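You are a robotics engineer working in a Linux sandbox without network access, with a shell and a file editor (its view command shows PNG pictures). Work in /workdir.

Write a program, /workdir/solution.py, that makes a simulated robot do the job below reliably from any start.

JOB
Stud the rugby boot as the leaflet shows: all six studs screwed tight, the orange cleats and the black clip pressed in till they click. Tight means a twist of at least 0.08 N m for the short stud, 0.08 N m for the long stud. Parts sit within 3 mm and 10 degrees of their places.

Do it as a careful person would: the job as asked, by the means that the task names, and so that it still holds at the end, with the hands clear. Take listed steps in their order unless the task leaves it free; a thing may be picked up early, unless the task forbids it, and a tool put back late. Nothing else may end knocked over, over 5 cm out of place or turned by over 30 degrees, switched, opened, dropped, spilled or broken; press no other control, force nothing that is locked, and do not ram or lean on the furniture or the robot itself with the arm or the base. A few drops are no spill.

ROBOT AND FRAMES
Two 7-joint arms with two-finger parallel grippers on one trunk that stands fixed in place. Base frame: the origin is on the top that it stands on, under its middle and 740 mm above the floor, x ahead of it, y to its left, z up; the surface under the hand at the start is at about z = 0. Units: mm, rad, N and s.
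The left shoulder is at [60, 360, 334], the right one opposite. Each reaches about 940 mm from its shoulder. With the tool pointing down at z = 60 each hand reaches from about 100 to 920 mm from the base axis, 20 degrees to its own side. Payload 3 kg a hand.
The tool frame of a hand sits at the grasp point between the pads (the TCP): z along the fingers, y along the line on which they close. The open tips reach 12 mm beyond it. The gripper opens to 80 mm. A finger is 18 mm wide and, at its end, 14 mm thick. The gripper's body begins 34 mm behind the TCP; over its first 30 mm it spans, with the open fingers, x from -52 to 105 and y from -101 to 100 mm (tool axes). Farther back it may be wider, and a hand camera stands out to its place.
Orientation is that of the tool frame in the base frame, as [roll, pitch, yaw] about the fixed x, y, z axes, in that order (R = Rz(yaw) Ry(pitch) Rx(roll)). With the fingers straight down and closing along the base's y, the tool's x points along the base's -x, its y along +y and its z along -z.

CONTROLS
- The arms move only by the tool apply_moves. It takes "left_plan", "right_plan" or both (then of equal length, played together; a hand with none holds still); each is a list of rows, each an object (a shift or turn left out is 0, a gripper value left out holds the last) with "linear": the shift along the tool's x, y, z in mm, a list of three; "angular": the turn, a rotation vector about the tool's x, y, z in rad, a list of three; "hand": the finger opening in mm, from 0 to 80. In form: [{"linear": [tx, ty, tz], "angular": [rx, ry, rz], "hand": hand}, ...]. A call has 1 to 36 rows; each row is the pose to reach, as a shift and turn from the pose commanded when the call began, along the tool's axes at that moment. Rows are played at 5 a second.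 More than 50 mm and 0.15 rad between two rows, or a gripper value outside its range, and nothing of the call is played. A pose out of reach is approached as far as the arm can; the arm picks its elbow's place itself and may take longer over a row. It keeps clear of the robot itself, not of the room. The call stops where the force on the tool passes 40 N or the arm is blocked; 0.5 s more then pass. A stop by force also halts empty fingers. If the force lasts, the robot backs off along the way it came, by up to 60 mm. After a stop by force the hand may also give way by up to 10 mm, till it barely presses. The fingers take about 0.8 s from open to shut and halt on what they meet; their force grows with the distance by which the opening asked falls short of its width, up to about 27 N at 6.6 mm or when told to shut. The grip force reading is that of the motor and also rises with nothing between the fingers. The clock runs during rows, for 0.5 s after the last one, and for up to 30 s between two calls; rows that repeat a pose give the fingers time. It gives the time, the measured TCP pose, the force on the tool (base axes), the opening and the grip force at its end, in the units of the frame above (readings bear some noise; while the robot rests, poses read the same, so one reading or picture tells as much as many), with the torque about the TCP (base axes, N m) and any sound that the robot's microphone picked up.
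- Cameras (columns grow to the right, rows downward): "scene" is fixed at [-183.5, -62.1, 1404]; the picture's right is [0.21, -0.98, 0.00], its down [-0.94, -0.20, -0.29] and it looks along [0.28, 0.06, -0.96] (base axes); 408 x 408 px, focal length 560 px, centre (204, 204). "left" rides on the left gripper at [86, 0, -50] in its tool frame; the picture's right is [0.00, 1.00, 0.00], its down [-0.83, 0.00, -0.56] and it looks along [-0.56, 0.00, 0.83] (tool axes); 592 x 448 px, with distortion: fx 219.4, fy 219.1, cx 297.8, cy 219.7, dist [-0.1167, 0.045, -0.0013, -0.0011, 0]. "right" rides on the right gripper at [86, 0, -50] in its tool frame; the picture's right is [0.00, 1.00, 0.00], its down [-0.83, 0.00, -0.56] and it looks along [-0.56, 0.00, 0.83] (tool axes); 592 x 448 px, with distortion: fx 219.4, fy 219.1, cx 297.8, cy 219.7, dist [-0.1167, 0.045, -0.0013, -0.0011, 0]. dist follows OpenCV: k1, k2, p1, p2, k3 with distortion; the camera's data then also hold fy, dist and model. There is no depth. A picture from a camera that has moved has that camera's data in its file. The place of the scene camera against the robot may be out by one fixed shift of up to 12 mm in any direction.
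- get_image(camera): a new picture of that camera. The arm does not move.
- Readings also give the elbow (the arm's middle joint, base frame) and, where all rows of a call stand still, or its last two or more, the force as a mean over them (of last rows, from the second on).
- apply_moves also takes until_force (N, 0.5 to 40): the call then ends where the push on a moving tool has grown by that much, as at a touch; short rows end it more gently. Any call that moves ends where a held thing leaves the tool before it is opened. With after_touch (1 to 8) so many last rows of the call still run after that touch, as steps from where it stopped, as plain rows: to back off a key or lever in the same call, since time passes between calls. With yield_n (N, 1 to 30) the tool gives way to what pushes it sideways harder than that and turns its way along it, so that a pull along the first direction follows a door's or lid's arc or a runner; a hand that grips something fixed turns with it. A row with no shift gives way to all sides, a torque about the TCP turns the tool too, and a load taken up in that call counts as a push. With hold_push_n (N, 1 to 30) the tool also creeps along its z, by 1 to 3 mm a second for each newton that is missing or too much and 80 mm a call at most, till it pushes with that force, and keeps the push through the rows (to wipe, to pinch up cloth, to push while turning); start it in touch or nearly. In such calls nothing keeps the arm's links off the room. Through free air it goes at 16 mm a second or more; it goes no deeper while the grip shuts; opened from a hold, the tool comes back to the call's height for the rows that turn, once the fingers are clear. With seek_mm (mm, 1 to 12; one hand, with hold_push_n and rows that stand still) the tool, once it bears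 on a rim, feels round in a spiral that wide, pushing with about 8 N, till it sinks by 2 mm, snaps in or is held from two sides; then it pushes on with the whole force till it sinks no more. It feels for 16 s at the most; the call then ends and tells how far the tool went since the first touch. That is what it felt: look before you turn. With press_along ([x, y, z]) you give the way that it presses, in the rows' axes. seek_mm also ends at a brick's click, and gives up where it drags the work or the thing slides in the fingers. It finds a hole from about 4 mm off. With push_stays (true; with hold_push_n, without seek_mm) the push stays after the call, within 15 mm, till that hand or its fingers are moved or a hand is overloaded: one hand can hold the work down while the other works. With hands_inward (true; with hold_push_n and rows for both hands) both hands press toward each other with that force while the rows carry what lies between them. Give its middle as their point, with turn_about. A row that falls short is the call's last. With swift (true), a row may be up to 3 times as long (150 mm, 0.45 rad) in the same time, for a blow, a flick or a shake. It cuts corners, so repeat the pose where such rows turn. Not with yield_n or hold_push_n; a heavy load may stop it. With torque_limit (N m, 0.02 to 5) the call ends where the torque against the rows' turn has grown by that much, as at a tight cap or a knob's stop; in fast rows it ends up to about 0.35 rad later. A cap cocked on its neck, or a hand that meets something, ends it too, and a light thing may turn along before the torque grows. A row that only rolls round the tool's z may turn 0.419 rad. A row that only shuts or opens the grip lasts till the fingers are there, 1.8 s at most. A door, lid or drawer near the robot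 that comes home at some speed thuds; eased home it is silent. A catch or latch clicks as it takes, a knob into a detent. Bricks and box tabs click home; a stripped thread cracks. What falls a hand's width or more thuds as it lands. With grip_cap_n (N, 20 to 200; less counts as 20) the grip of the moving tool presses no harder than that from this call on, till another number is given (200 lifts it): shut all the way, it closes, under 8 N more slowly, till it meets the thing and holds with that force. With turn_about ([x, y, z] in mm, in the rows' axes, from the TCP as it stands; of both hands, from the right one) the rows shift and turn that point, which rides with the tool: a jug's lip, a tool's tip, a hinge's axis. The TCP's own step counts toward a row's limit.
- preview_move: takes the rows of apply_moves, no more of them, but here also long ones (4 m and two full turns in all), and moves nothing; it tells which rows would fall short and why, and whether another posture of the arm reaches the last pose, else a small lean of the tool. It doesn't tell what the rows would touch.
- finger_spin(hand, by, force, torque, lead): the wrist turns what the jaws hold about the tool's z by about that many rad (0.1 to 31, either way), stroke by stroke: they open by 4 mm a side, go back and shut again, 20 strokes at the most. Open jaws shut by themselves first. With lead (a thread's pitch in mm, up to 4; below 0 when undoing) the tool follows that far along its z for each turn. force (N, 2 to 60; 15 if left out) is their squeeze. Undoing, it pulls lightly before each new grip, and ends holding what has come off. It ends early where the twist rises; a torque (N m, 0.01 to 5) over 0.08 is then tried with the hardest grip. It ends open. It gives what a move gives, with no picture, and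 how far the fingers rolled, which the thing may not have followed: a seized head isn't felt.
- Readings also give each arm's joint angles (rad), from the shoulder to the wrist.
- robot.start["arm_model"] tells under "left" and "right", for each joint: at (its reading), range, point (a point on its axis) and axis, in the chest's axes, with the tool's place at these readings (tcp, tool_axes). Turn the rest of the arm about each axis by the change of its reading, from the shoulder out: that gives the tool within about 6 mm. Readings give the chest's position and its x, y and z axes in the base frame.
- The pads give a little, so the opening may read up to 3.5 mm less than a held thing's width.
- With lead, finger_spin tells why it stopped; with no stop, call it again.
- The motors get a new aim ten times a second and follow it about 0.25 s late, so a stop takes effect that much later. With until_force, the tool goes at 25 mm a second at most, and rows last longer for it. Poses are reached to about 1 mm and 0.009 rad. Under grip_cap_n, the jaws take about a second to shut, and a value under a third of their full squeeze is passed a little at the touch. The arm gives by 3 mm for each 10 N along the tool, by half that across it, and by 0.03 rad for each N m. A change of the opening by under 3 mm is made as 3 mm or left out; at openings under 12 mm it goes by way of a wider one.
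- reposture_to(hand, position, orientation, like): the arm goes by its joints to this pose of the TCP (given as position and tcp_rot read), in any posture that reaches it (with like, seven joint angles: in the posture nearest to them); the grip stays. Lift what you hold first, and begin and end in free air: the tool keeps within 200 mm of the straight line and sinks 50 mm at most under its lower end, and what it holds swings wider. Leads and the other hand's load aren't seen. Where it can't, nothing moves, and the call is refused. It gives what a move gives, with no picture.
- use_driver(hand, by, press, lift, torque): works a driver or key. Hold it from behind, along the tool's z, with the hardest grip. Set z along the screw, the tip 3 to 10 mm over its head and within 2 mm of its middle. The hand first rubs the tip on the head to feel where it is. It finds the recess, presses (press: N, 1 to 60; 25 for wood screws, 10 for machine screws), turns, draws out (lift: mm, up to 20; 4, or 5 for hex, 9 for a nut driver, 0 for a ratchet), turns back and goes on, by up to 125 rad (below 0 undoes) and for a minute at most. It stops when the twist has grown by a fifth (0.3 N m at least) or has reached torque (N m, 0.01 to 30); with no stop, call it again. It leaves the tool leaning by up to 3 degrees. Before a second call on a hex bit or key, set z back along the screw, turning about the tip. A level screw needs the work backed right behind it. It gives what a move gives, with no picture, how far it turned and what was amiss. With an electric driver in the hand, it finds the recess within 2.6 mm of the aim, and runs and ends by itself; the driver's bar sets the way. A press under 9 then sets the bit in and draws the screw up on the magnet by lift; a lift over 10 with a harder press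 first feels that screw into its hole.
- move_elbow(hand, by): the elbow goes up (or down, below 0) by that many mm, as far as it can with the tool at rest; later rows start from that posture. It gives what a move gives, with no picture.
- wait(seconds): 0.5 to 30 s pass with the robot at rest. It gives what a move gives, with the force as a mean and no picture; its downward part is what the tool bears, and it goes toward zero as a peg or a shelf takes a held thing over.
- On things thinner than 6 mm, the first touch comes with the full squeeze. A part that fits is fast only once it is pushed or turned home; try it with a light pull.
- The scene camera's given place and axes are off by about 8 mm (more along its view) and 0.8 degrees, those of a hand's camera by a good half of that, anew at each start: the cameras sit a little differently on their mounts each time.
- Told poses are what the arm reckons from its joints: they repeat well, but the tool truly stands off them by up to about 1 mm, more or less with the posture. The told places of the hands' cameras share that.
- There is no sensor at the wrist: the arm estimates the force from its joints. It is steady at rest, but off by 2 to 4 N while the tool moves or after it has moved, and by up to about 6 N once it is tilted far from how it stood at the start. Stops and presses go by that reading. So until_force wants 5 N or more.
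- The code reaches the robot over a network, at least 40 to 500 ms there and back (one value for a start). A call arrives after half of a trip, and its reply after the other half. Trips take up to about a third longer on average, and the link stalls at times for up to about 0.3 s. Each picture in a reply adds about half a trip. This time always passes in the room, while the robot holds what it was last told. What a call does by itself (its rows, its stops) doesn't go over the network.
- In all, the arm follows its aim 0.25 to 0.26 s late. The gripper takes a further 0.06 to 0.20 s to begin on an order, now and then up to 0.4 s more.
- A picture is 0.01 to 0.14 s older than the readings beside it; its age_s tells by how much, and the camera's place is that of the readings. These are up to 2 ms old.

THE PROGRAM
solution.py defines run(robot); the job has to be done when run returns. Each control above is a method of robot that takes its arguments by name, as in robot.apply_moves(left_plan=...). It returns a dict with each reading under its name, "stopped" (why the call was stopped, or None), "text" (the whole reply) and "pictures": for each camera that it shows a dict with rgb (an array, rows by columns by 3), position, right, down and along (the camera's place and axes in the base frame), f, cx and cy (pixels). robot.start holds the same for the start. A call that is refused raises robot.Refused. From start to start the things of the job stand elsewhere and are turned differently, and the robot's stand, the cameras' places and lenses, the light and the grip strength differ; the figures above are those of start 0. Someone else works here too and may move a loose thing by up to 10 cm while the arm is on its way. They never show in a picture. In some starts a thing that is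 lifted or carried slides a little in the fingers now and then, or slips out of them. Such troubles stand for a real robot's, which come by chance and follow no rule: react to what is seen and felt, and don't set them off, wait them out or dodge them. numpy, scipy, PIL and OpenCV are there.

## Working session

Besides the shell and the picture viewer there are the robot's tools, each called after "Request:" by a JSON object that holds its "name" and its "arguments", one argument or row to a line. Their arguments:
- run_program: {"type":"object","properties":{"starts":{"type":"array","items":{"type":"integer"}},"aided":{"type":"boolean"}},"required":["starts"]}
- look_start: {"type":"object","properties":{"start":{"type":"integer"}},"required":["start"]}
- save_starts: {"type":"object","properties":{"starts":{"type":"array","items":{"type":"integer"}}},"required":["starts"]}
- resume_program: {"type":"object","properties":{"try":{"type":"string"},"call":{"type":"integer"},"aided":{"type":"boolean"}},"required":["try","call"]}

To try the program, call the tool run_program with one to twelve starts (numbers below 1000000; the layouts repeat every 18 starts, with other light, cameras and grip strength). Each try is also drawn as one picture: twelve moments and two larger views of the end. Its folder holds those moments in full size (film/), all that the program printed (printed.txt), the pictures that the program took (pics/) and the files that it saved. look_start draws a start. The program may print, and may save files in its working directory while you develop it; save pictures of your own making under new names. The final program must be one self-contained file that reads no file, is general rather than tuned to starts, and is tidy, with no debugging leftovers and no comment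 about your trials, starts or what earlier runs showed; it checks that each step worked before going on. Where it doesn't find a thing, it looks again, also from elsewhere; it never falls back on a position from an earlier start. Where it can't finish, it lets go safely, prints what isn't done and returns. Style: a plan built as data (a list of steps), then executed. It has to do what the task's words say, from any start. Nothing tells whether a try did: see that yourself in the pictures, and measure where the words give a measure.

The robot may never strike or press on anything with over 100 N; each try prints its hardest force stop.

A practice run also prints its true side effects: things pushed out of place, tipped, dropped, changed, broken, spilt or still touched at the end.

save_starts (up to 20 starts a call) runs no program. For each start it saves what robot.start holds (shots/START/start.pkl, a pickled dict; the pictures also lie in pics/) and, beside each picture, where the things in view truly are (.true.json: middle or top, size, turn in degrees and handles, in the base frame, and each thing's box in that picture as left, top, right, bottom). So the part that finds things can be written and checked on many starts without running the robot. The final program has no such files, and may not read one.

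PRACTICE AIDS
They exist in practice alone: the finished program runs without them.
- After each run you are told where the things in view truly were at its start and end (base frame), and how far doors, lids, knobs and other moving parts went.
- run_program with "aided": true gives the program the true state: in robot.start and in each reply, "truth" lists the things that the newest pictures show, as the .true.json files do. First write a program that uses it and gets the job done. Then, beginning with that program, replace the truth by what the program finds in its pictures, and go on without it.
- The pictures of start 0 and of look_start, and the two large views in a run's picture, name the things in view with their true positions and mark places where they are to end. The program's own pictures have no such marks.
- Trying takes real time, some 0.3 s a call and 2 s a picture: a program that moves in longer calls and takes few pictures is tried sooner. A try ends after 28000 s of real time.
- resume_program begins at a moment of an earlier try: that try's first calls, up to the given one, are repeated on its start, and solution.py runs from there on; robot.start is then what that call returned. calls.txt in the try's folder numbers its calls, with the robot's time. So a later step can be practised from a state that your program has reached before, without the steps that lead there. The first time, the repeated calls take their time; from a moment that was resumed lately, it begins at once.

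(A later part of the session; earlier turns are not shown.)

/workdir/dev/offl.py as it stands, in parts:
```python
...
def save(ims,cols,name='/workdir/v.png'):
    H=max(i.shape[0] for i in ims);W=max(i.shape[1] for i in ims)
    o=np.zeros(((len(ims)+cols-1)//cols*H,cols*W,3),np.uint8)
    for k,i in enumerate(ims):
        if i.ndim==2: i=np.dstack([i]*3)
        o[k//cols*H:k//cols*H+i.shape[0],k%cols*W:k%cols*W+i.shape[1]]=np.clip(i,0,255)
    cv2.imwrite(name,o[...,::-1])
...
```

```bash
cd /workdir/dev; cat stubs.py e_cleat.py dbg.py offl.py t_grip.py layouts.py; ls .. ../runs ../shots
```

```text
# ---- truth stubs for perception
def _note(rig,r):
    T=r.get('truth') or []; rig.T=getattr(rig,'T',[]); rig.lastT=T
    for t in T:
        if t['name'] not in KIND: rig.T=[x for x in rig.T if x['name']!=t['name']]+[t]
    return T
_call=Rig.call
def call(s,name,**k):
    r=_call(s,name,**k); s.calls=getattr(s,'calls',0)+1
    if r['stopped'] or extra(r): print('   reply',s.calls,name,[e[:120] for e in extra(r)])
    return r
Rig.call=call
def look(s,arm,tag=None):
    import inspect as I
    tag=tag or I.stack()[1].function
    arm.line(arm.p); r=s.robot.get_image(camera=arm.side); s.calls+=1; _note(s,r); dump(s,arm.side,r,tag)
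    v=View(r['pictures'][arm.side],arm); v.r=r; return v
Rig.look=look
def loose(T): return [true_part(t) for t in T if t['name'] in KIND and t['centre'][2]<40]
def merge(rig,parts):
    for p in parts:
        rig.scene.parts=[q for q in rig.scene.parts if not(q.kind==p.kind and norm(q.xy-p.xy)<8)]+[p]
def sync(rig):
    S=rig.scene; S.fixtures={t['name']:true_fixture(t) for t in rig.T if t['name'] in('leaflet','parts bin')}; S.flats=true_flats(rig.T)
def true_start(rig,T=None):
    rig.calls=0; _note(rig,rig.robot.start); merge(rig,loose(rig.lastT))
    if T: _note(rig,dict(truth=T)); merge(rig,loose(T))
    B=[t for t in rig.T if 'boot' in t['name']][0]['centre']; S=rig.scene; S.boot=vec(B[0],B[1],SOLE_Z,0,0,0); S.jig=S.boot.copy(); sync(rig)
def campose(cam,yaw,pitch):
    R=tool(yaw,pitch); return vec(*cam)-R@CAMERA_AT,R
def calibrate(rig,side):
    arm=rig.use(side); s=MIRROR[side]; pose=rig.scene.boot; B=pose[:3]*vec(1,1,0); S=[]
    for off,yaw,pitch in (((-30,0,260),0,0.3),((0,-30*s,250),s*1.57,0.2),((30,0,260),s*3.1,0.2),((60,0,280),0,0.45)):
        arm.travel(*campose(B+off,yaw,pitch)); S+=sight_boot(rig.look(arm),pose,PLACES)[1]
    rig.scene.boot,arm.camera_fix,seen=fit_boot(S,pose,np.zeros(6)); print('calib',rig.scene.boot,repr(arm.camera_fix),len(seen))
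def survey(rig):
    S=rig.scene; S.parts=[]
    for side in SIDES:
        for x in (-120,100):
            t=vec(S.jig[0]+x,S.jig[1]-MIRROR[side]*170,0)
            arm,_=rig.go(ranked(view_poses(t,S.tall_things(),(260,300),rig.arms[side].R),S.things(),{side:0},10))
            if arm: rig.look(arm); merge(rig,loose(rig.lastT))
    sync(rig); print('survey',len(S.parts))
def choose(rig,kind):
    if not any(p.kind==kind for p in rig.scene.parts): survey(rig)
    return min((p for p in rig.scene.parts if p.kind==kind),key=lambda p:(not p.staged,p.seen_by is None,getattr(rig,'prefer',lambda p:0)(p)))
def inspect(rig,part,handicaps):
    S=rig.scene
    arm,_=rig.go(ranked(view_poses(part.middle(),S.tall_things(),(125,150,185,230),rig.arms[min(handicaps,key=handicaps.get)].R),S.things(),handicaps,10))
    rig.look(arm); S.parts.remove(part)
    c=[p for p in loose(rig.lastT) if p.kind==part.kind and norm(p.xy-part.xy)<15]
    print('inspect',arm.side,part,'->',c,rig.last['time'])
    if c: S.parts.append(replace(c[0],seen_by=arm.side,staged=part.staged))
    else: survey(rig)
def confirm(rig,arm,part):
    rig.look(arm); c=[p for p in loose(rig.lastT) if p.kind==part.kind and norm(p.xy-part.xy)<3]
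    print('confirm',st(arm),arm.joints(),c)
    if not c: part.seen_by=None; return None
    return c[0]
def make_room(rig,part): raise Trouble('no room')
def over(rig,arm,place):
    S=rig.scene; R=tool(MIRROR[arm.side]*np.pi/2+S.boot[5]/100)
    arm.travel(S.mouth(place)+70*UP-45*R[:,0],R); v=rig.look(arm)
    S.boot,seen=sight_boot(v,S.boot,S.free_places()); print('boot',S.boot,len(seen))
    R=tool(MIRROR[arm.side]*np.pi/2+S.boot[5]/100); m=S.mouth(place)
    arm.settle(m+UP*(SEAT_TO_TCP+5+4),R); rig.look(arm); return m
def press(rig,arm,place):
    m=over(rig,arm,place); print('over',st(arm),rig.calls)
    for z in (19,18,17,16,15,14,13,12,11,10,9,8,7,6):
        r=arm.line(m+UP*z,rest=2); F=arm.reading('contact_force'); print(z,arm.measured()[0]-m,F,arm.gap())
        if 'click' in r['text'] or F[2]>26: break
    v=rig.look(arm); print(tshow(v.r))
    arm.grip(SHAPES[place.kind].grip_width+9); arm.laden=False; arm.line(m+UP*60); rig.scene.fitted.append(place); v=rig.look(arm); print(tshow(v.r))
def run(robot):
    rig=Rig(robot); true_start(rig,pickle.loads(TH)); rig.prefer=lambda p:p.xy[0]
    calibrate(rig,'left'); calibrate(rig,'right')
    for k in (6,9,10):
        arm=fetch(rig,PLACES[k]); press(rig,arm,PLACES[k])

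# ---- development helpers
import pickle, time, json, traceback
np.set_printoptions(precision=2, suppress=True, linewidth=170)
def extra(r):
    return [l for l in r['text'].split('\n') if not l.startswith(('left_','right_','chest','time','left joints','right joints','stops so far'))]
def dump(rig, side, r, tag):
    pickle.dump(dict(pic=r['pictures'][side],read={k:v for k,v in rig.last.items() if k not in('pictures','text','truth')},truth=r.get('truth'),fix=rig.arms[side].camera_fix),open(f'{rig.calls:04d}_{tag}_{side}.pkl','wb'))
def st(a): return f"{a.side} p={a.measured()[0]} gap={a.gap()} F={a.reading('contact_force')} t={a.rig.last['time']}"
def tshow(r,names=('boot','stud','cleat','clip')):
    return ' | '.join(f"{t['name'][:7]} {t['centre']} y{t['yaw']} t{t['tilt']} {t['foot_top_z']}" for t in r['truth'] if t['name'].split()[-1] in names and t['centre'][2]>50)
KIND={'long stud':'long stud','short stud':'short stud','grip cleat':'cleat','shank clip':'clip'}
def true_part(t):
    kind=KIND[t['name']]; rest=min(SHAPES[kind].rests,key=lambda r:abs(SHAPES[kind].rests[r]-t['tilt']))
    z=t['foot_top_z'][0]; floor=0 if z<6 else 12 if z<14 else 16
    return Part(kind,rest,vec(*t['centre'][:2]),np.radians(t['yaw']+90),floor)
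def true_fixture(t):
    c=vec(*t['centre']); R=turn(2,np.radians(t['yaw']+90))
    if t['name']=='leaflet': return placed(LEAFLET[None],c*vec(1,1,0)-R[:,0]*96.5,R)
    if t['name']=='parts bin': return box(c,vec(*t['size'])/2+10,turn(2,np.radians(t['yaw'])))[None]
def true_flats(T):
    return [box(vec(*t['centre']),vec(*t['size'])/2,turn(2,np.radians(t['yaw']))) for t in T if 'holder' in t['name'] or t['name']=='clipboard']
# offline world from saved truth
import sys; sys.path.insert(0,'/workdir/dev')
exec(open('/workdir/dev/sol.py').read()); exec(open('/workdir/dev/dbg.py').read()); exec(open('/workdir/dev/truthrig.py').read())
from layouts import things as _things
BOOTS={1:(306,-100),4:(356,-50),13:(356,50)}
ODD={(12,'cleat holder'):dict(centre=[295,-150,8],yaw=-110),(17,'stud holder'):dict(centre=[345,215,8],yaw=-105)}
def layout(n):
    T=_things(n); names=[t['name'] for t in T]
    if 'rugby boot' not in names: T.append(dict(name='rugby boot',centre=[*BOOTS[n],79],size=[248,88,95],yaw=-90))
    B=vec(*[t for t in T if t['name']=='rugby boot'][0]['centre'])
    for name,off,size,z in (('stud holder',(10,235),(84,132,16),8),('cleat holder',(10,-240),(92,132,16),8),('parts bin',(245,445),(150,235,125),63),('clipboard',(245,-445),(320,230,18),9)):
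        if name not in names and (n,name) in ODD: T.append(dict(name=name,size=size,**ODD[n,name]))
        elif name not in names: T.append(dict(name=name,centre=[B[0]+off[0],B[1]+off[1],z],size=size,yaw=-90))
    return T
import glob
class FakeArm:
    def __init__(s,d,side): s.side=side; s.d=d; s.camera_fix=np.zeros(6)
    def measured(s): r=s.d['read']; return vec(*r[s.side+'_position']),Rotation.from_euler('xyz',r[s.side+'_tcp_rot']).as_matrix()
    def hand_boxes(s): return np.vstack([finger_boxes(s.d['read'][s.side+'_finger_gap']),HAND_BODY])
def load(f):
    d=pickle.load(open(f,'rb')); v=View(d['pic'],FakeArm(d,'left' if f.endswith('left.pkl') else 'right')); v.d=d; v.f=f
    if d.get('fix') is not None: v.correct(d['fix'])
    return v
def loads(pat): return [load(f) for f in sorted(glob.glob('/workdir/runs/'+pat))]
def save(ims,cols,name='/workdir/v.png'):
    H=max(i.shape[0] for i in ims);W=max(i.shape[1] for i in ims)
    o=np.zeros(((len(ims)+cols-1)//cols*H,cols*W,3),np.uint8)
    for k,i in enumerate(ims):
        if i.ndim==2: i=np.dstack([i]*3)
        o[k//cols*H:k//cols*H+i.shape[0],k%cols*W:k%cols*W+i.shape[1]]=np.clip(i,0,255)
    cv2.imwrite(name,o[...,::-1])
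def true_scene(n):
    T=layout(n); S=Scene(); B=[t for t in T if 'boot' in t['name']][0]['centre']; S.boot=vec(B[0],B[1],SOLE_Z,0,0,0); S.jig=S.boot.copy()
    S.parts=[true_part(t) for t in T if t['name'] in KIND]; S.fixtures={t['name']:true_fixture(t) for t in T if t['name'] in('leaflet','parts bin')}; S.flats=true_flats(T)
    return S
def draw(v,boxes,s=3,col=(0,255,0),im=None):
    if im is None: im=np.ascontiguousarray(cv2.resize(v.rgb,None,fx=s,fy=s,interpolation=cv2.INTER_CUBIC).clip(0,255).astype(np.uint8))
    for b in boxes:
        for ax in range(3):
            for s1 in(-1,1):
                for s2 in(-1,1):
                    c=np.zeros((9,3)); c[:,ax]=np.linspace(-1,1,9); c[:,(ax+1)%3]=s1; c[:,(ax+2)%3]=s2
                    uv=v.project(b[3]+(c*b[4])@b[:3].T)
                    cv2.polylines(im,[((uv+.5)*s).astype(np.int32)],False,col,1)
    return im
def crop(v,im,pt,s,h):
    c=((v.project(pt)+.5)*s).astype(int); im=np.pad(im,((h,h),(h,h),(0,0))); return im[max(c[1],0):c[1]+2*h,max(c[0],0):c[0]+2*h]

def pushed(n):
    S=true_scene(n); lf=[t for t in layout(n) if t['name']=='leaflet'][0]; rel=lf['centre'][0]-S.boot[0]; lf['centre'][0]+=min(296-rel,42); lf['yaw']=-90; S.fixtures['leaflet']=true_fixture(lf); return S
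exec(open('/workdir/dev/offl.py').read())
H={'left':0,'right':0}
for n in eval(sys.argv[1]):
    S=pushed(n); s=''; t0=time.time(); S.fitted=PLACES[:6] if len(sys.argv)>2 else []
    for part in S.parts:
        th=S.things(part)
        r=next(ranked(loose_grips(part),th,H,0.1),None)
        if not r: s+=f'\n    NONE {part} boot={S.boot[:2]}'; continue
        side,b=r; sd=next(ranked(set_downs(S,part,b,H),th,{side:0},4),None); vp=view_poses(part.middle(),th,(125,150,185,230),b.R); v=next(ranked(vp,th,{side:0},10),None)
        if b.cost>8.5 or sd is None or v is None or v[1].cost>7 or sd[1].cost>7:
            s+=f"\n    {part.kind} {part.rest} {part.xy-S.boot[:2]} {side} cost {b.cost:.1f} room {room_for(b.p[None],b.R[None],b.opening[None],th)[0]:.1f} pitch {np.arcsin(b.R[2,0]):.2f} askew {np.degrees(wrap(heading(-b.R[:,0])-part.yaw)):.0f} spare {b.opening-b.width:.0f} back {b.back}"
            s+=f" | down {sd and (sd[1].p.round(),round(sd[1].cost,1))} | view {v and ((v[1].p+v[1].R@CAMERA_AT-part.middle()).round(),round(v[1].cost,1))}"
    print(n,round(time.time()-t0,1),s,flush=True)
import json,glob,numpy as np
def things(n):
    out=[]
    for f in sorted(glob.glob(f'/workdir/shots/{n}/pics/*.true.json')+glob.glob(f'/workdir/shots/{n}/*.true.json')):
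        d=json.load(open(f)); d=d if isinstance(d,list) else d.get('things',d)
        for t in d:
            if not any(x['name']==t['name'] and np.linalg.norm(np.array(x['centre'])-t['centre'])<3 for x in out): out.append(t)
    return out
if __name__=='__main__':
    for n in range(18):
        T=things(n)
        print(n,' '.join(f"{t['name'].replace('grip ','').replace('rugby ','').replace('shank ','').replace(' stud','')}({t['centre'][0]:.0f},{t['centre'][1]:.0f};{t['yaw']+90:.0f})" for t in T if t['name'] not in('parts bin','clipboard')), sum(t['name'].split()[-1] in('stud','cleat','clip') for t in T))
..:
dev
m0.png
m1.png
m2.png
pics
runs
shots
solution.py
start0
v.png
v2.png

../runs:
002_start0
004_start4
005_start0
006_start4
007_start10
007_start7
008_start4
009_start4
010_start4
011_start4
012_start4
013_start4
014_start4
015_start4
016_start4
017_start4
018_start4
019_start4

../shots:
0
1
10
11
12
13
14
15
16
17
18
2
25
3
36
4
43
5
54
6
61
7
8
9
```

```bash
cd /workdir/runs/019_start4; ls . film pics | head -150; cat printed.txt | cut -c1-260
```

```text
.:
0004_calibrate_left.pkl
0007_calibrate_left.pkl
0010_calibrate_left.pkl
0014_calibrate_left.pkl
0018_calibrate_right.pkl
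0021_calibrate_right.pkl
0024_calibrate_right.pkl
0028_calibrate_right.pkl
0031_inspect_right.pkl
0035_confirm_right.pkl
0059_over_left.pkl
0063_over_left.pkl
0079_press_left.pkl
0083_press_left.pkl
0086_inspect_left.pkl
0090_confirm_left.pkl
0104_inspect_left.pkl
0113_confirm_left.pkl
0126_inspect_left.pkl
0134_confirm_left.pkl
0137_inspect_left.pkl
0142_survey_left.pkl
0145_survey_left.pkl
0149_survey_right.pkl
0152_survey_right.pkl
0157_inspect_left.pkl
0163_confirm_left.pkl
0176_inspect_left.pkl
0181_inspect_right.pkl
0184_confirm_right.pkl
calls.txt
film
film.png
pics
printed.txt
solution.py

film:
00_0s.png
01_22s.png
02_43s.png
03_68s.png
04_84s.png
05_106s.png
06_125s.png
07_157s.png
08_193s.png
09_244s.png
10_290s.png
11_346s.png

pics:
000_left.json
000_left.png
000_right.json
000_right.png
000_scene.json
000_scene.png
007_left.json
007_left.png
012_left.json
012_left.png
017_left.json
017_left.png
023_left.json
023_left.png
030_right.json
030_right.png
035_right.json
035_right.png
040_right.json
040_right.png
046_right.json
046_right.png
051_right.json
051_right.png
057_right.json
057_right.png
091_left.json
091_left.png
096_left.json
096_left.png
115_left.json
115_left.png
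119_left.json
119_left.png
124_left.json
124_left.png
130_left.json
130_left.png
152_left.json
152_left.png
170_left.json
170_left.png
186_left.json
186_left.png
203_left.json
203_left.png
208_left.json
208_left.png
224_left.json
224_left.png
228_left.json
228_left.png
235_right.json
235_right.png
239_right.json
239_right.png
264_left.json
264_left.png
282_left.json
282_left.png
298_left.json
298_left.png
306_right.json
306_right.png
310_right.json
310_right.png
calib [355.68 -49.55 123.39   0.36   0.47   0.37] array([ 2.12, -0.02, -9.04,  0.91,  0.49, -0.9 ]) 42
calib [355.16 -49.11 123.05   0.11  -0.04   0.02] array([ 2.25,  4.57,  1.49, -0.26,  0.36,  0.52]) 42
inspect right Part(kind='cleat', rest='lying', xy=array([174., -70.]), yaw=np.float64(4.171336912266447), floor=0, seen_by=None, staged=False) -> [Part(kind='cleat', rest='lying', xy=array([174., -70.]), yaw=np.float64(4.171336912266447), floor=0, seen_by=None
confirm right p=[166.5 -82.1  55.4] gap=24.0 F=[0.4 0.  2. ] t=63.3 [ 0.58  0.09  0.55  2.96 -0.22  0.19  0.32] [Part(kind='cleat', rest='lying', xy=array([174., -70.]), yaw=np.float64(4.171336912266447), floor=0, seen_by=None, staged=False)]
boot [355.47 -49.6  122.95   0.05   0.01   0.33] 5
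over left p=[379.    7.9 142.6] gap=11.7 F=[ 2.1 -1.3 -0.6] t=102.2 63
19 [ 0.22  0.12 18.72] [ 2.2 -0.5 -0.9] 11.7
18 [ 0.62 -0.08 18.12] [ 3.  -1.   0.3] 11.7
17 [ 0.32 -0.38 17.42] [ 2.9 -1.4 -0.6] 11.7
16 [ 0.62 -0.48 16.32] [ 2.1 -1.6 -0.3] 11.7
15 [ 0.12 -0.28 15.52] [ 2.  -2.2 -0.1] 11.7
14 [ 0.42 -0.38 15.22] [ 2.  -1.8  1.7] 11.7
13 [ 0.52 -0.38 15.02] [ 1.9 -1.6  3.5] 11.7
12 [ 1.02 -0.38 15.02] [ 1.1 -0.8  5.9] 11.7
11 [ 1.22 -0.58 14.72] [ 1.2 -0.3  8. ] 11.7
10 [ 1.12 -0.78 14.62] [ 2.   1.2 10.5] 11.7
9 [ 1.62 -0.88 14.42] [ 2.3  1.5 12.7] 11.7
8 [ 1.52 -1.08 14.42] [ 2.2  1.1 12.6] 11.7
   reply 76 apply_moves ['heard: snap']
7 [ 1.92 -0.98 13.82] [ 3.   1.6 14.8] 11.7
6 [ 2.32 -1.08 13.82] [ 3.3  0.1 16.6] 11.7
grip cl [381.0, 8.0, 125.0] y-90.0 t2 [115.0, 135.0] | rugby b [356.0, -50.0, 79.0] y-90.0 t1 [31.0, 127.0]
grip cl [380.0, 8.0, 125.0] y-90.0 t0 [115.0, 135.0] | rugby b [356.0, -50.0, 79.0] y-90.0 t0 [31.0, 126.0]
inspect left Part(kind='cleat', rest='lying', xy=array([ 266., -201.]), yaw=np.float64(2.478367537831948), floor=0, seen_by=None, staged=False) -> [Part(kind='cleat', rest='lying', xy=array([ 266., -201.]), yaw=np.float64(2.478367537831948), floor=0, seen_by=N
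confirm left p=[ 267.  -200.3   54.3] gap=38.5 F=[ 2.4 -1.3 -0.5] t=138.4 [ 0.56  0.74  0.68  1.99 -0.95  0.71 -1.27] [Part(kind='cleat', rest='lying', xy=array([ 266., -201.]), yaw=np.float64(2.478367537831948), floor=0, seen_by=None, staged=False)]
inspect left Part(kind='cleat', rest='lying', xy=array([ 174.41, -124.64]), yaw=np.float64(2.443460952792061), floor=0.0, seen_by=None, staged=True) -> [Part(kind='cleat', rest='lying', xy=array([ 174., -123.]), yaw=np.float64(2.426007660272118), floor=0, seen
confirm left p=[ 178.3 -123.4   53.2] gap=38.9 F=[ 0.8 -1.3  0.1] t=185.3 [ 0.84  0.45  0.43  2.37 -0.49  0.4  -1.52] [Part(kind='cleat', rest='lying', xy=array([ 174., -123.]), yaw=np.float64(2.426007660272118), floor=0, seen_by=None, staged=False)]
inspect left Part(kind='cleat', rest='lying', xy=array([ 174.34, -124.53]), yaw=np.float64(2.443460952792061), floor=0.0, seen_by=None, staged=True) -> [Part(kind='cleat', rest='lying', xy=array([ 174., -124.]), yaw=np.float64(2.443460952792061), floor=0, seen
confirm left p=[ 172.4 -123.1   54.6] gap=38.9 F=[ 2.4 -0.4 -0.2] t=227.7 [ 0.84  0.45  0.43  2.37 -0.47  0.4  -1.52] []
inspect left Part(kind='cleat', rest='lying', xy=array([ 174., -124.]), yaw=np.float64(2.443460952792061), floor=0, seen_by=None, staged=True) -> [] 231.8
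survey 10
inspect left Part(kind='cleat', rest='lying', xy=array([ 178., -202.]), yaw=np.float64(2.478367537831948), floor=0, seen_by=None, staged=False) -> [Part(kind='cleat', rest='lying', xy=array([ 178., -202.]), yaw=np.float64(2.478367537831948), floor=0, seen_by=N
confirm left p=[ 177.3 -200.5   53.4] gap=38.9 F=[ 1.9 -0.4  1.4] t=300.6 [ 0.75  0.64  0.57  2.12 -0.68  0.49  0.24] [Part(kind='cleat', rest='lying', xy=array([ 178., -202.]), yaw=np.float64(2.478367537831948), floor=0, seen_by=None, staged=False)]
inspect left Part(kind='cleat', rest='lying', xy=array([175.61, -24.67]), yaw=np.float64(0.34906585039886595), floor=0.0, seen_by=None, staged=True) -> [Part(kind='cleat', rest='lying', xy=array([176., -24.]), yaw=np.float64(0.33161255787892263), floor=0, seen
inspect right Part(kind='cleat', rest='lying', xy=array([176., -24.]), yaw=np.float64(0.33161255787892263), floor=0, seen_by='left', staged=True) -> [Part(kind='cleat', rest='lying', xy=array([176., -24.]), yaw=np.float64(0.33161255787892263), floor=0, seen_by
confirm right p=[191.  -18.   56.2] gap=23.8 F=[-0.1  1.2  2.9] t=336.9 [ 0.07  0.37  0.91  2.71 -1.25  0.35 -1.33] [Part(kind='cleat', rest='lying', xy=array([176., -24.]), yaw=np.float64(0.33161255787892263), floor=0, seen_by=None, staged=False)]
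Traceback (most recent call last):
  File "solution.py", line 1164, in run
    arm=fetch(rig,PLACES[k]); press(rig,arm,PLACES[k])
  File "solution.py", line 1059, in fetch
    if pick(rig, arm, part, grip, exact=True):
       ~~~~^^^^^^^^^^^^^^^^^^^^^^^^^^^^^^^^^^
  File "solution.py", line 965, in pick
    check_held(arm, grip.width, 2.5 if exact else 0.45 * grip.width)
    ~~~~~~~~~~^^^^^^^^^^^^^^^^^^^^^^^^^^^^^^^^^^^^^^^^^^^^^^^^^^^^^^
  File "solution.py", line 950, in check_held
    raise Trouble(f"the {arm.side} fingers stand {arm.gap():.1f} mm apart on a part {width:.0f} mm wide")
<run_path>.Trouble: the right fingers stand 0.0 mm apart on a part 14 mm wide
```

View /workdir/start0/pics/000_right.png

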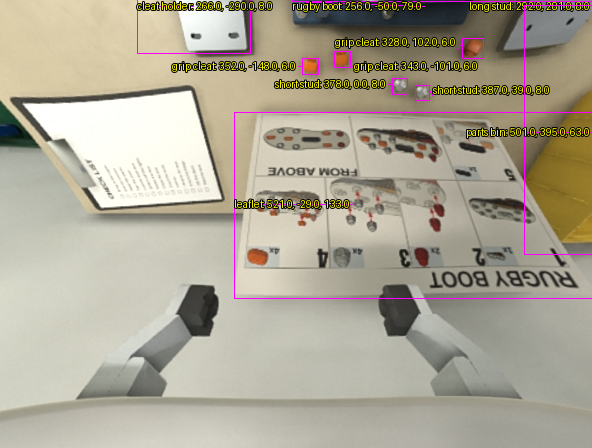

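View /workdir/start0/pics/000_scene.png

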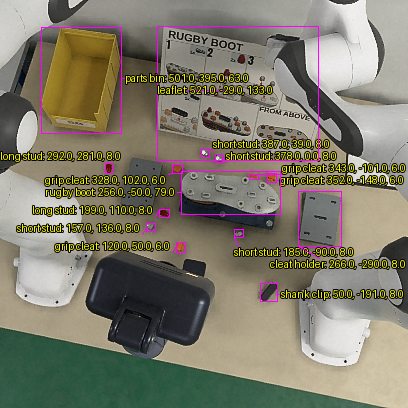

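```bash
cd /workdir/runs/019_start4; tail -22 calls.txt | cut -c1-330; cd /workdir/dev; cat > t_x.py <<'E'
exec(open('/workdir/dev/offl.py').read())
a=cv2.imread('/workdir/runs/019_start4/pics/310_right.png')[...,::-1]; b=cv2.imread('/workdir/runs/019_start4/film/11_346s.png')[...,::-1]
print(b.shape)
save([cv2.resize(a,None,fx=1.5,fy=1.5),b],2)
E
python t_x.py
```

```text
260 319.6 s apply_moves
261 320.5 s apply_moves
262 320.6 s get_image
263 321.2 s preview_move
264 325.9 s apply_moves
265 326.9 s apply_moves
266 327.1 s preview_move
267 331.2 s apply_moves
268 332.0 s apply_moves
269 332.2 s get_image
270 332.6 s preview_move
271 336.0 s apply_moves
272 336.9 s apply_moves
273 337.0 s get_image
274 337.9 s apply_moves
275 340.1 s apply_moves
276 341.0 s apply_moves
277 341.8 s apply_moves
278 342.7 s apply_moves
279 344.0 s apply_moves
280 345.2 s apply_moves
281 346.1 s apply_moves
(400, 640, 3)
```

View /workdir/v.png

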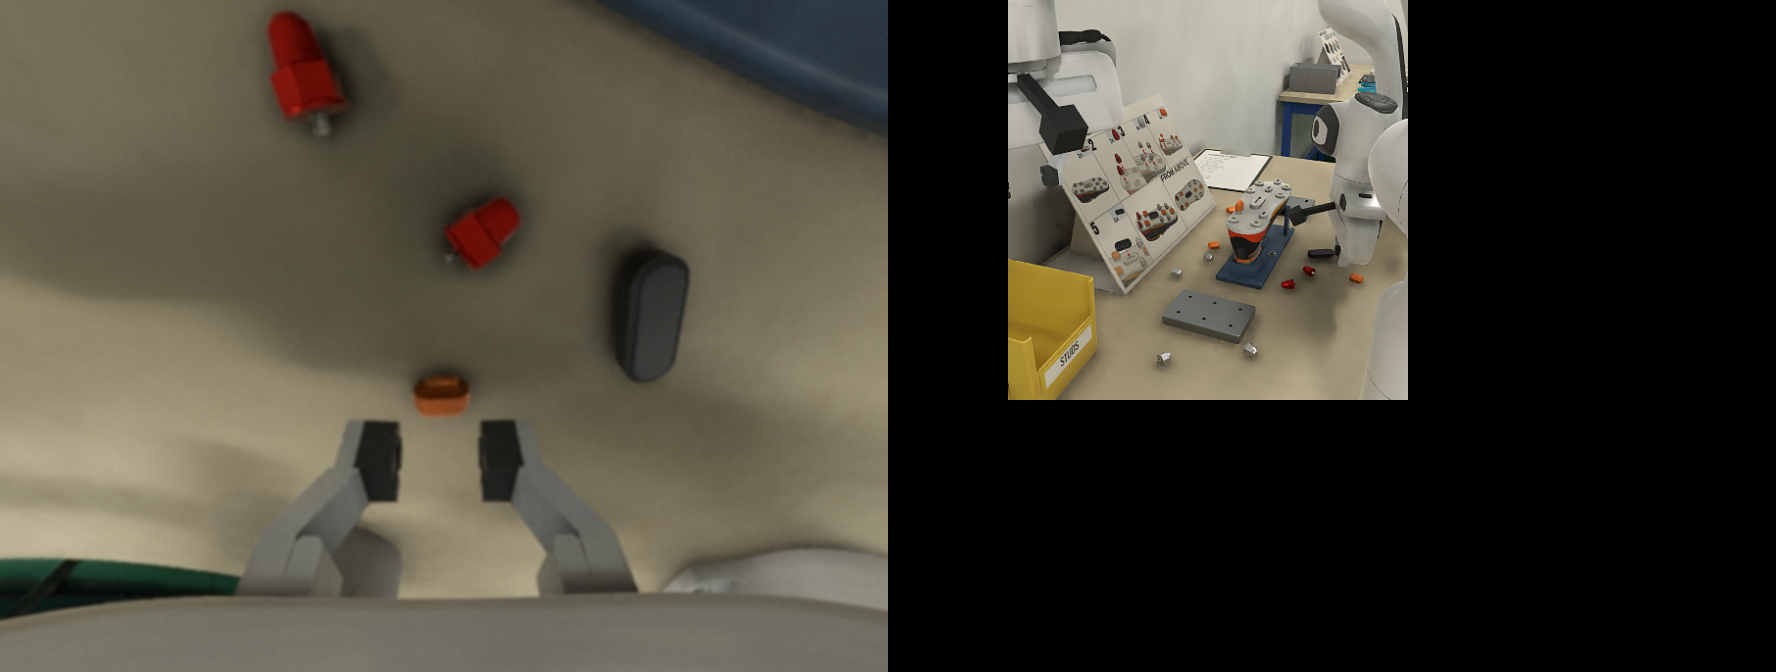

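```bash
cd /workdir/dev; cat e_probe.py; sed -n 1,200p e_hand.py; for r in 008 009 010 011 012 013; do echo == $r; wc -l ../runs/${r}_start4/printed.txt; done; cut -c1-250 ../runs/009_start4/printed.txt | head -60
```

```text
def run(robot):
    rig=Rig(robot); A=rig.arms['right']; A.opening=0; R=tool(0.0); A.camera_fix=vec(1.99,4.72,1.35,-0.18,0.68,-0.03)
    pose=vec(355.54,-49.23,123.27,0,0.18,0.64)
    def over(pl):
        nonlocal pose
        o,Rb=boot_axes(pose); P=o+Rb@pl.at
        A.line(P+vec(45,0,70),tool(0,0.0),rest=1); v=view(rig,A,'boot'); pose,S=sight_boot(v,pose,PLACES); print('boot',pose,len(S),tshow(v.r))
        o,Rb=boot_axes(pose); return o+Rb@pl.at
    for pl,dy in ((PLACES[5],5),(PLACES[2],5),(PLACES[2],0)):
        P=over(pl); aim=P+vec(0,dy,0)
        A.line(aim+UP*40,R); A.settle(aim+UP*23,R,within=0.3); print(dy,'above',A.measured()[0]-P,st(A))
        for z in (19.5,18.5,17.5):
            A.line(aim+UP*z,step=1,rest=2); print('  down',z,A.measured()[0]-P,st(A),tshow(rig.look('right')))
        A.line(aim+UP*18.5,R@turn(2,1.5),rest=2); print('  turned',A.measured()[0]-P,st(A),tshow(rig.look('right')))
        for z in (21,22,23):
            A.line(aim+UP*z,step=1,rest=2); r=rig.look('right'); print('  lifted',z,A.measured()[0]-P,st(A),tshow(r))
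        if dy: A.line(aim+UP*40); A.line(A.p,R)
    A.line(aim+UP*19,step=1,rest=2)
    for i in range(2):
        r=A.call('finger_spin',hand='right',by=31,force=20,torque=0.12,lead=0.8); print('spin',A.measured()[0]-P,st(A),tshow(rig.look('right')))
    A.line(A.p+UP*50); over(pl)
PLACES=dict(heel0=(19.6,94.1,121.4),heel1=(-22.1,96.4,118.6),fore0=(30.8,-29.7,125.5),slot0=(23.1,57.1,119.9),slot2=(-1.1,-51.7,125.5),clip=(1.7,11.8,123.9))
def st(a): return f"{a.side} p={a.measured()[0]} gap={a.gap()} f={a.reading('finger_force')} F={a.reading('contact_force')} t={a.rig.last['time']}"
def near(rig,name,xy): return min((t for t in rig.things if t['name']==name),key=lambda t:norm(vec(*t['centre'])[:2]-xy))
def pinch(rig,A,t):
    d=np.radians(t['yaw']+90); f=vec(np.cos(d),np.sin(d),0); stud='stud' in t['name']
    seat=vec(*t['centre'])+f*(t['size'][2]/2-6); p=seat+f*10.5; p[2]=14.5; R=tool(d+np.pi)
    A.grip(14 if stud else 24)
    A.travel(p+UP*40,R,ignore=[t]); rig.look(A.side,'above')
    A.settle(p,step=20); rig.look(A.side,'down'); print('down',st(A))
    A.line(A.p,opening=0); print('shut',st(A)); rig.look(A.side,'shut')
    A.line(A.p+UP*40,step=20); print('up',st(A)); rig.look(A.side,'up'); A.laden=True
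def handover(rig,A,B,stud):
    s=MIRROR[A.side]; RA=frame((0,s*.707,-.707),vec(0,-s*.707,-.707)); H=vec(330,0,300)
    A.travel(H,RA); A.settle(H,RA)
    seat=H+RA@vec(-10.5,0,6.5 if stud else 8.5)
    RB=frame(RA[:,0],RA[:,2])@turn(2,s*(np.pi/6 if stud else np.pi/2))
    pB=seat-RB[:,2]*13.5
    B.grip(26 if stud else 20)
    B.travel(pB-RB[:,2]*50,RB); rig.look(B.side,'pre'); rig.look(A.side,'pre')
    B.settle(pB,step=15); print('in',st(A),st(B),B.joints()); rig.look(B.side,'in'); rig.look(A.side,'in')
    B.line(B.p,opening=0); print('B shut',st(A),st(B))
    A.grip(20 if stud else 28); A.laden=False; print('A open',st(A),st(B)); rig.look(B.side,'got')
    B.line(B.p-RB[:,2]*30,step=15); rig.look(A.side,'got'); B.line(B.p-RB[:,2]*30); B.laden=True
    A.retire()
def run(robot):
    rig=Rig(robot); L,Rr=rig.arms['left'],rig.arms['right']
    L.retire(); Rr.travel(*campose((300,-110,370),0,0.45)); rig.look('right'); Rr.retire()
    Bt=vec(*near(rig,'rugby boot',vec(0,0))['centre'])*vec(1,1,0)
    t=near(rig,'long stud',vec(245,-13)); pinch(rig,L,t); handover(rig,L,Rr,True)
    P=Bt+PLACES['heel1']; R=tool(0.0)
    Rr.travel(P+UP*50,R); Rr.settle(P+UP*(13.5+6+3),step=15); rig.look('right','over'); print('over',st(Rr))
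    r=Rr.line(Rr.p,rest=3,hold_push_n=8,seek_mm=4); print('seek',st(Rr),Rr.p-P); rig.look('right','seek')
    for i in range(3):
        r=Rr.call('finger_spin',hand='right',by=20,force=20,torque=0.12,lead=1.0); print('spin',st(Rr),Rr.p-P,Rr.joints()); r=rig.look('right','spun')
        print([x for x in r['truth'] if x['name']=='long stud'])
    Rr.line(Rr.p+UP*50); Rr.laden=False; rig.look('right','done'); Rr.retire()
    t=near(rig,'grip cleat',vec(174,-70)); pinch(rig,Rr,t); handover(rig,Rr,L,False)
    P=Bt+PLACES['slot2']; R=tool(-np.pi/2)
    L.travel(P+UP*50,R); L.settle(P+UP*(13.5+6+3),step=15); rig.look('left','over'); print('over',st(L))
    r=L.line(L.p,rest=3,hold_push_n=20,seek_mm=4); print('seek',st(L),L.p-P); rig.look('left','seek')
    L.grip(22); L.line(L.p+UP*50); r=rig.look('left','done'); print([x for x in r['truth'] if x['name']=='grip cleat'])
== 008
17 ../runs/008_start4/printed.txt
== 009
26 ../runs/009_start4/printed.txt
== 010
21 ../runs/010_start4/printed.txt
== 011
22 ../runs/011_start4/printed.txt
== 012
22 ../runs/012_start4/printed.txt
== 013
32 ../runs/013_start4/printed.txt
over right p=[333.8  45.2 140.7] gap=14.7 f=27.1 F=[ 0.1 -0.9  0.7] t=46.1
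   reply 7 apply_moves None ['the right tool went since the first touch: [-2.9, -0.6, -2.4]']
seek right p=[331.   45.1 136.1] gap=14.7 f=27.0 F=[3.4 2.6 8.8] t=63.6 [-2.9 -1.3 17.5]
   reply 9 finger_spin None ['fingers rolled: 19.548', 'strokes: 7']
spin right p=[334.6  45.6 134.8] gap=25.1 f=0.0 F=[0.6 0.5 0.8] t=131.2 [ 0.7 -0.8 16.2] [ 0.74  0.18  0.22  2.44 -0.08  0.53  1.78]
[{'name': 'long stud', 'centre': [269.0, 46.0, 8.0], 'size': [18.0, 16.0, 27.0], 'yaw': 121.0, 'tilt': 90, 'foot_top_z': [0.0, 16.0]}, {'name': 'long stud', 'centre': [336.0, 45.0, 130.0], 'size': [18.0, 16.0, 27.0], 'yaw': -163.0, 'tilt': 0, 'foot_t
   reply 11 finger_spin the twist at the wrist rose to the torque asked for ['fingers rolled: 18.012', 'strokes: 8', 'stopped: the twist at the wrist rose to the torque asked for']
spin right p=[336.3  45.6 133.2] gap=25.1 f=0.1 F=[0.3 0.  1.5] t=208.9 [ 2.4 -0.8 14.6] [ 0.52  0.2   0.44  2.43 -0.17  0.53  0.09]
[{'name': 'long stud', 'centre': [269.0, 46.0, 8.0], 'size': [18.0, 16.0, 27.0], 'yaw': 121.0, 'tilt': 90, 'foot_top_z': [0.0, 16.0]}, {'name': 'long stud', 'centre': [336.0, 45.0, 127.0], 'size': [18.0, 16.0, 27.0], 'yaw': -123.0, 'tilt': 0, 'foot_t
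   reply 13 finger_spin the twist at the wrist rose to the torque asked for ['fingers rolled: 0.035', 'strokes: 2', 'stopped: the twist at the wrist rose to the torque asked for']
spin right p=[336.4  46.5 133. ] gap=25.1 f=0.1 F=[ 0.  -0.3  0.4] t=220.4 [ 2.5  0.1 14.4] [ 0.53  0.2   0.43  2.43 -0.17  0.53  0.15]
[{'name': 'long stud', 'centre': [269.0, 46.0, 8.0], 'size': [18.0, 16.0, 27.0], 'yaw': 121.0, 'tilt': 90, 'foot_top_z': [0.0, 16.0]}, {'name': 'long stud', 'centre': [336.0, 45.0, 127.0], 'size': [18.0, 16.0, 27.0], 'yaw': -125.0, 'tilt': 0, 'foot_t
Traceback (most recent call last):
  File "solution.py", line 456, in run
    t=near(rig,'grip cleat',vec(174,-70)); pinch(rig,Rr,t); handover(rig,Rr,L,False)
                                           ~~~~~^^^^^^^^^^
  File "solution.py", line 428, in pinch
    A.travel(p+UP*40,R,ignore=[t]); rig.look(A.side,'above')
    ~~~~~~~~^^^^^^^^^^^^^^^^^^^^^^
  File "solution.py", line 366, in travel
    raise Trouble(f"no clear route for the {self.side} hand to {np.round(p)}")
<run_path>.Trouble: no clear route for the right hand to [167. -82.  54.]
```

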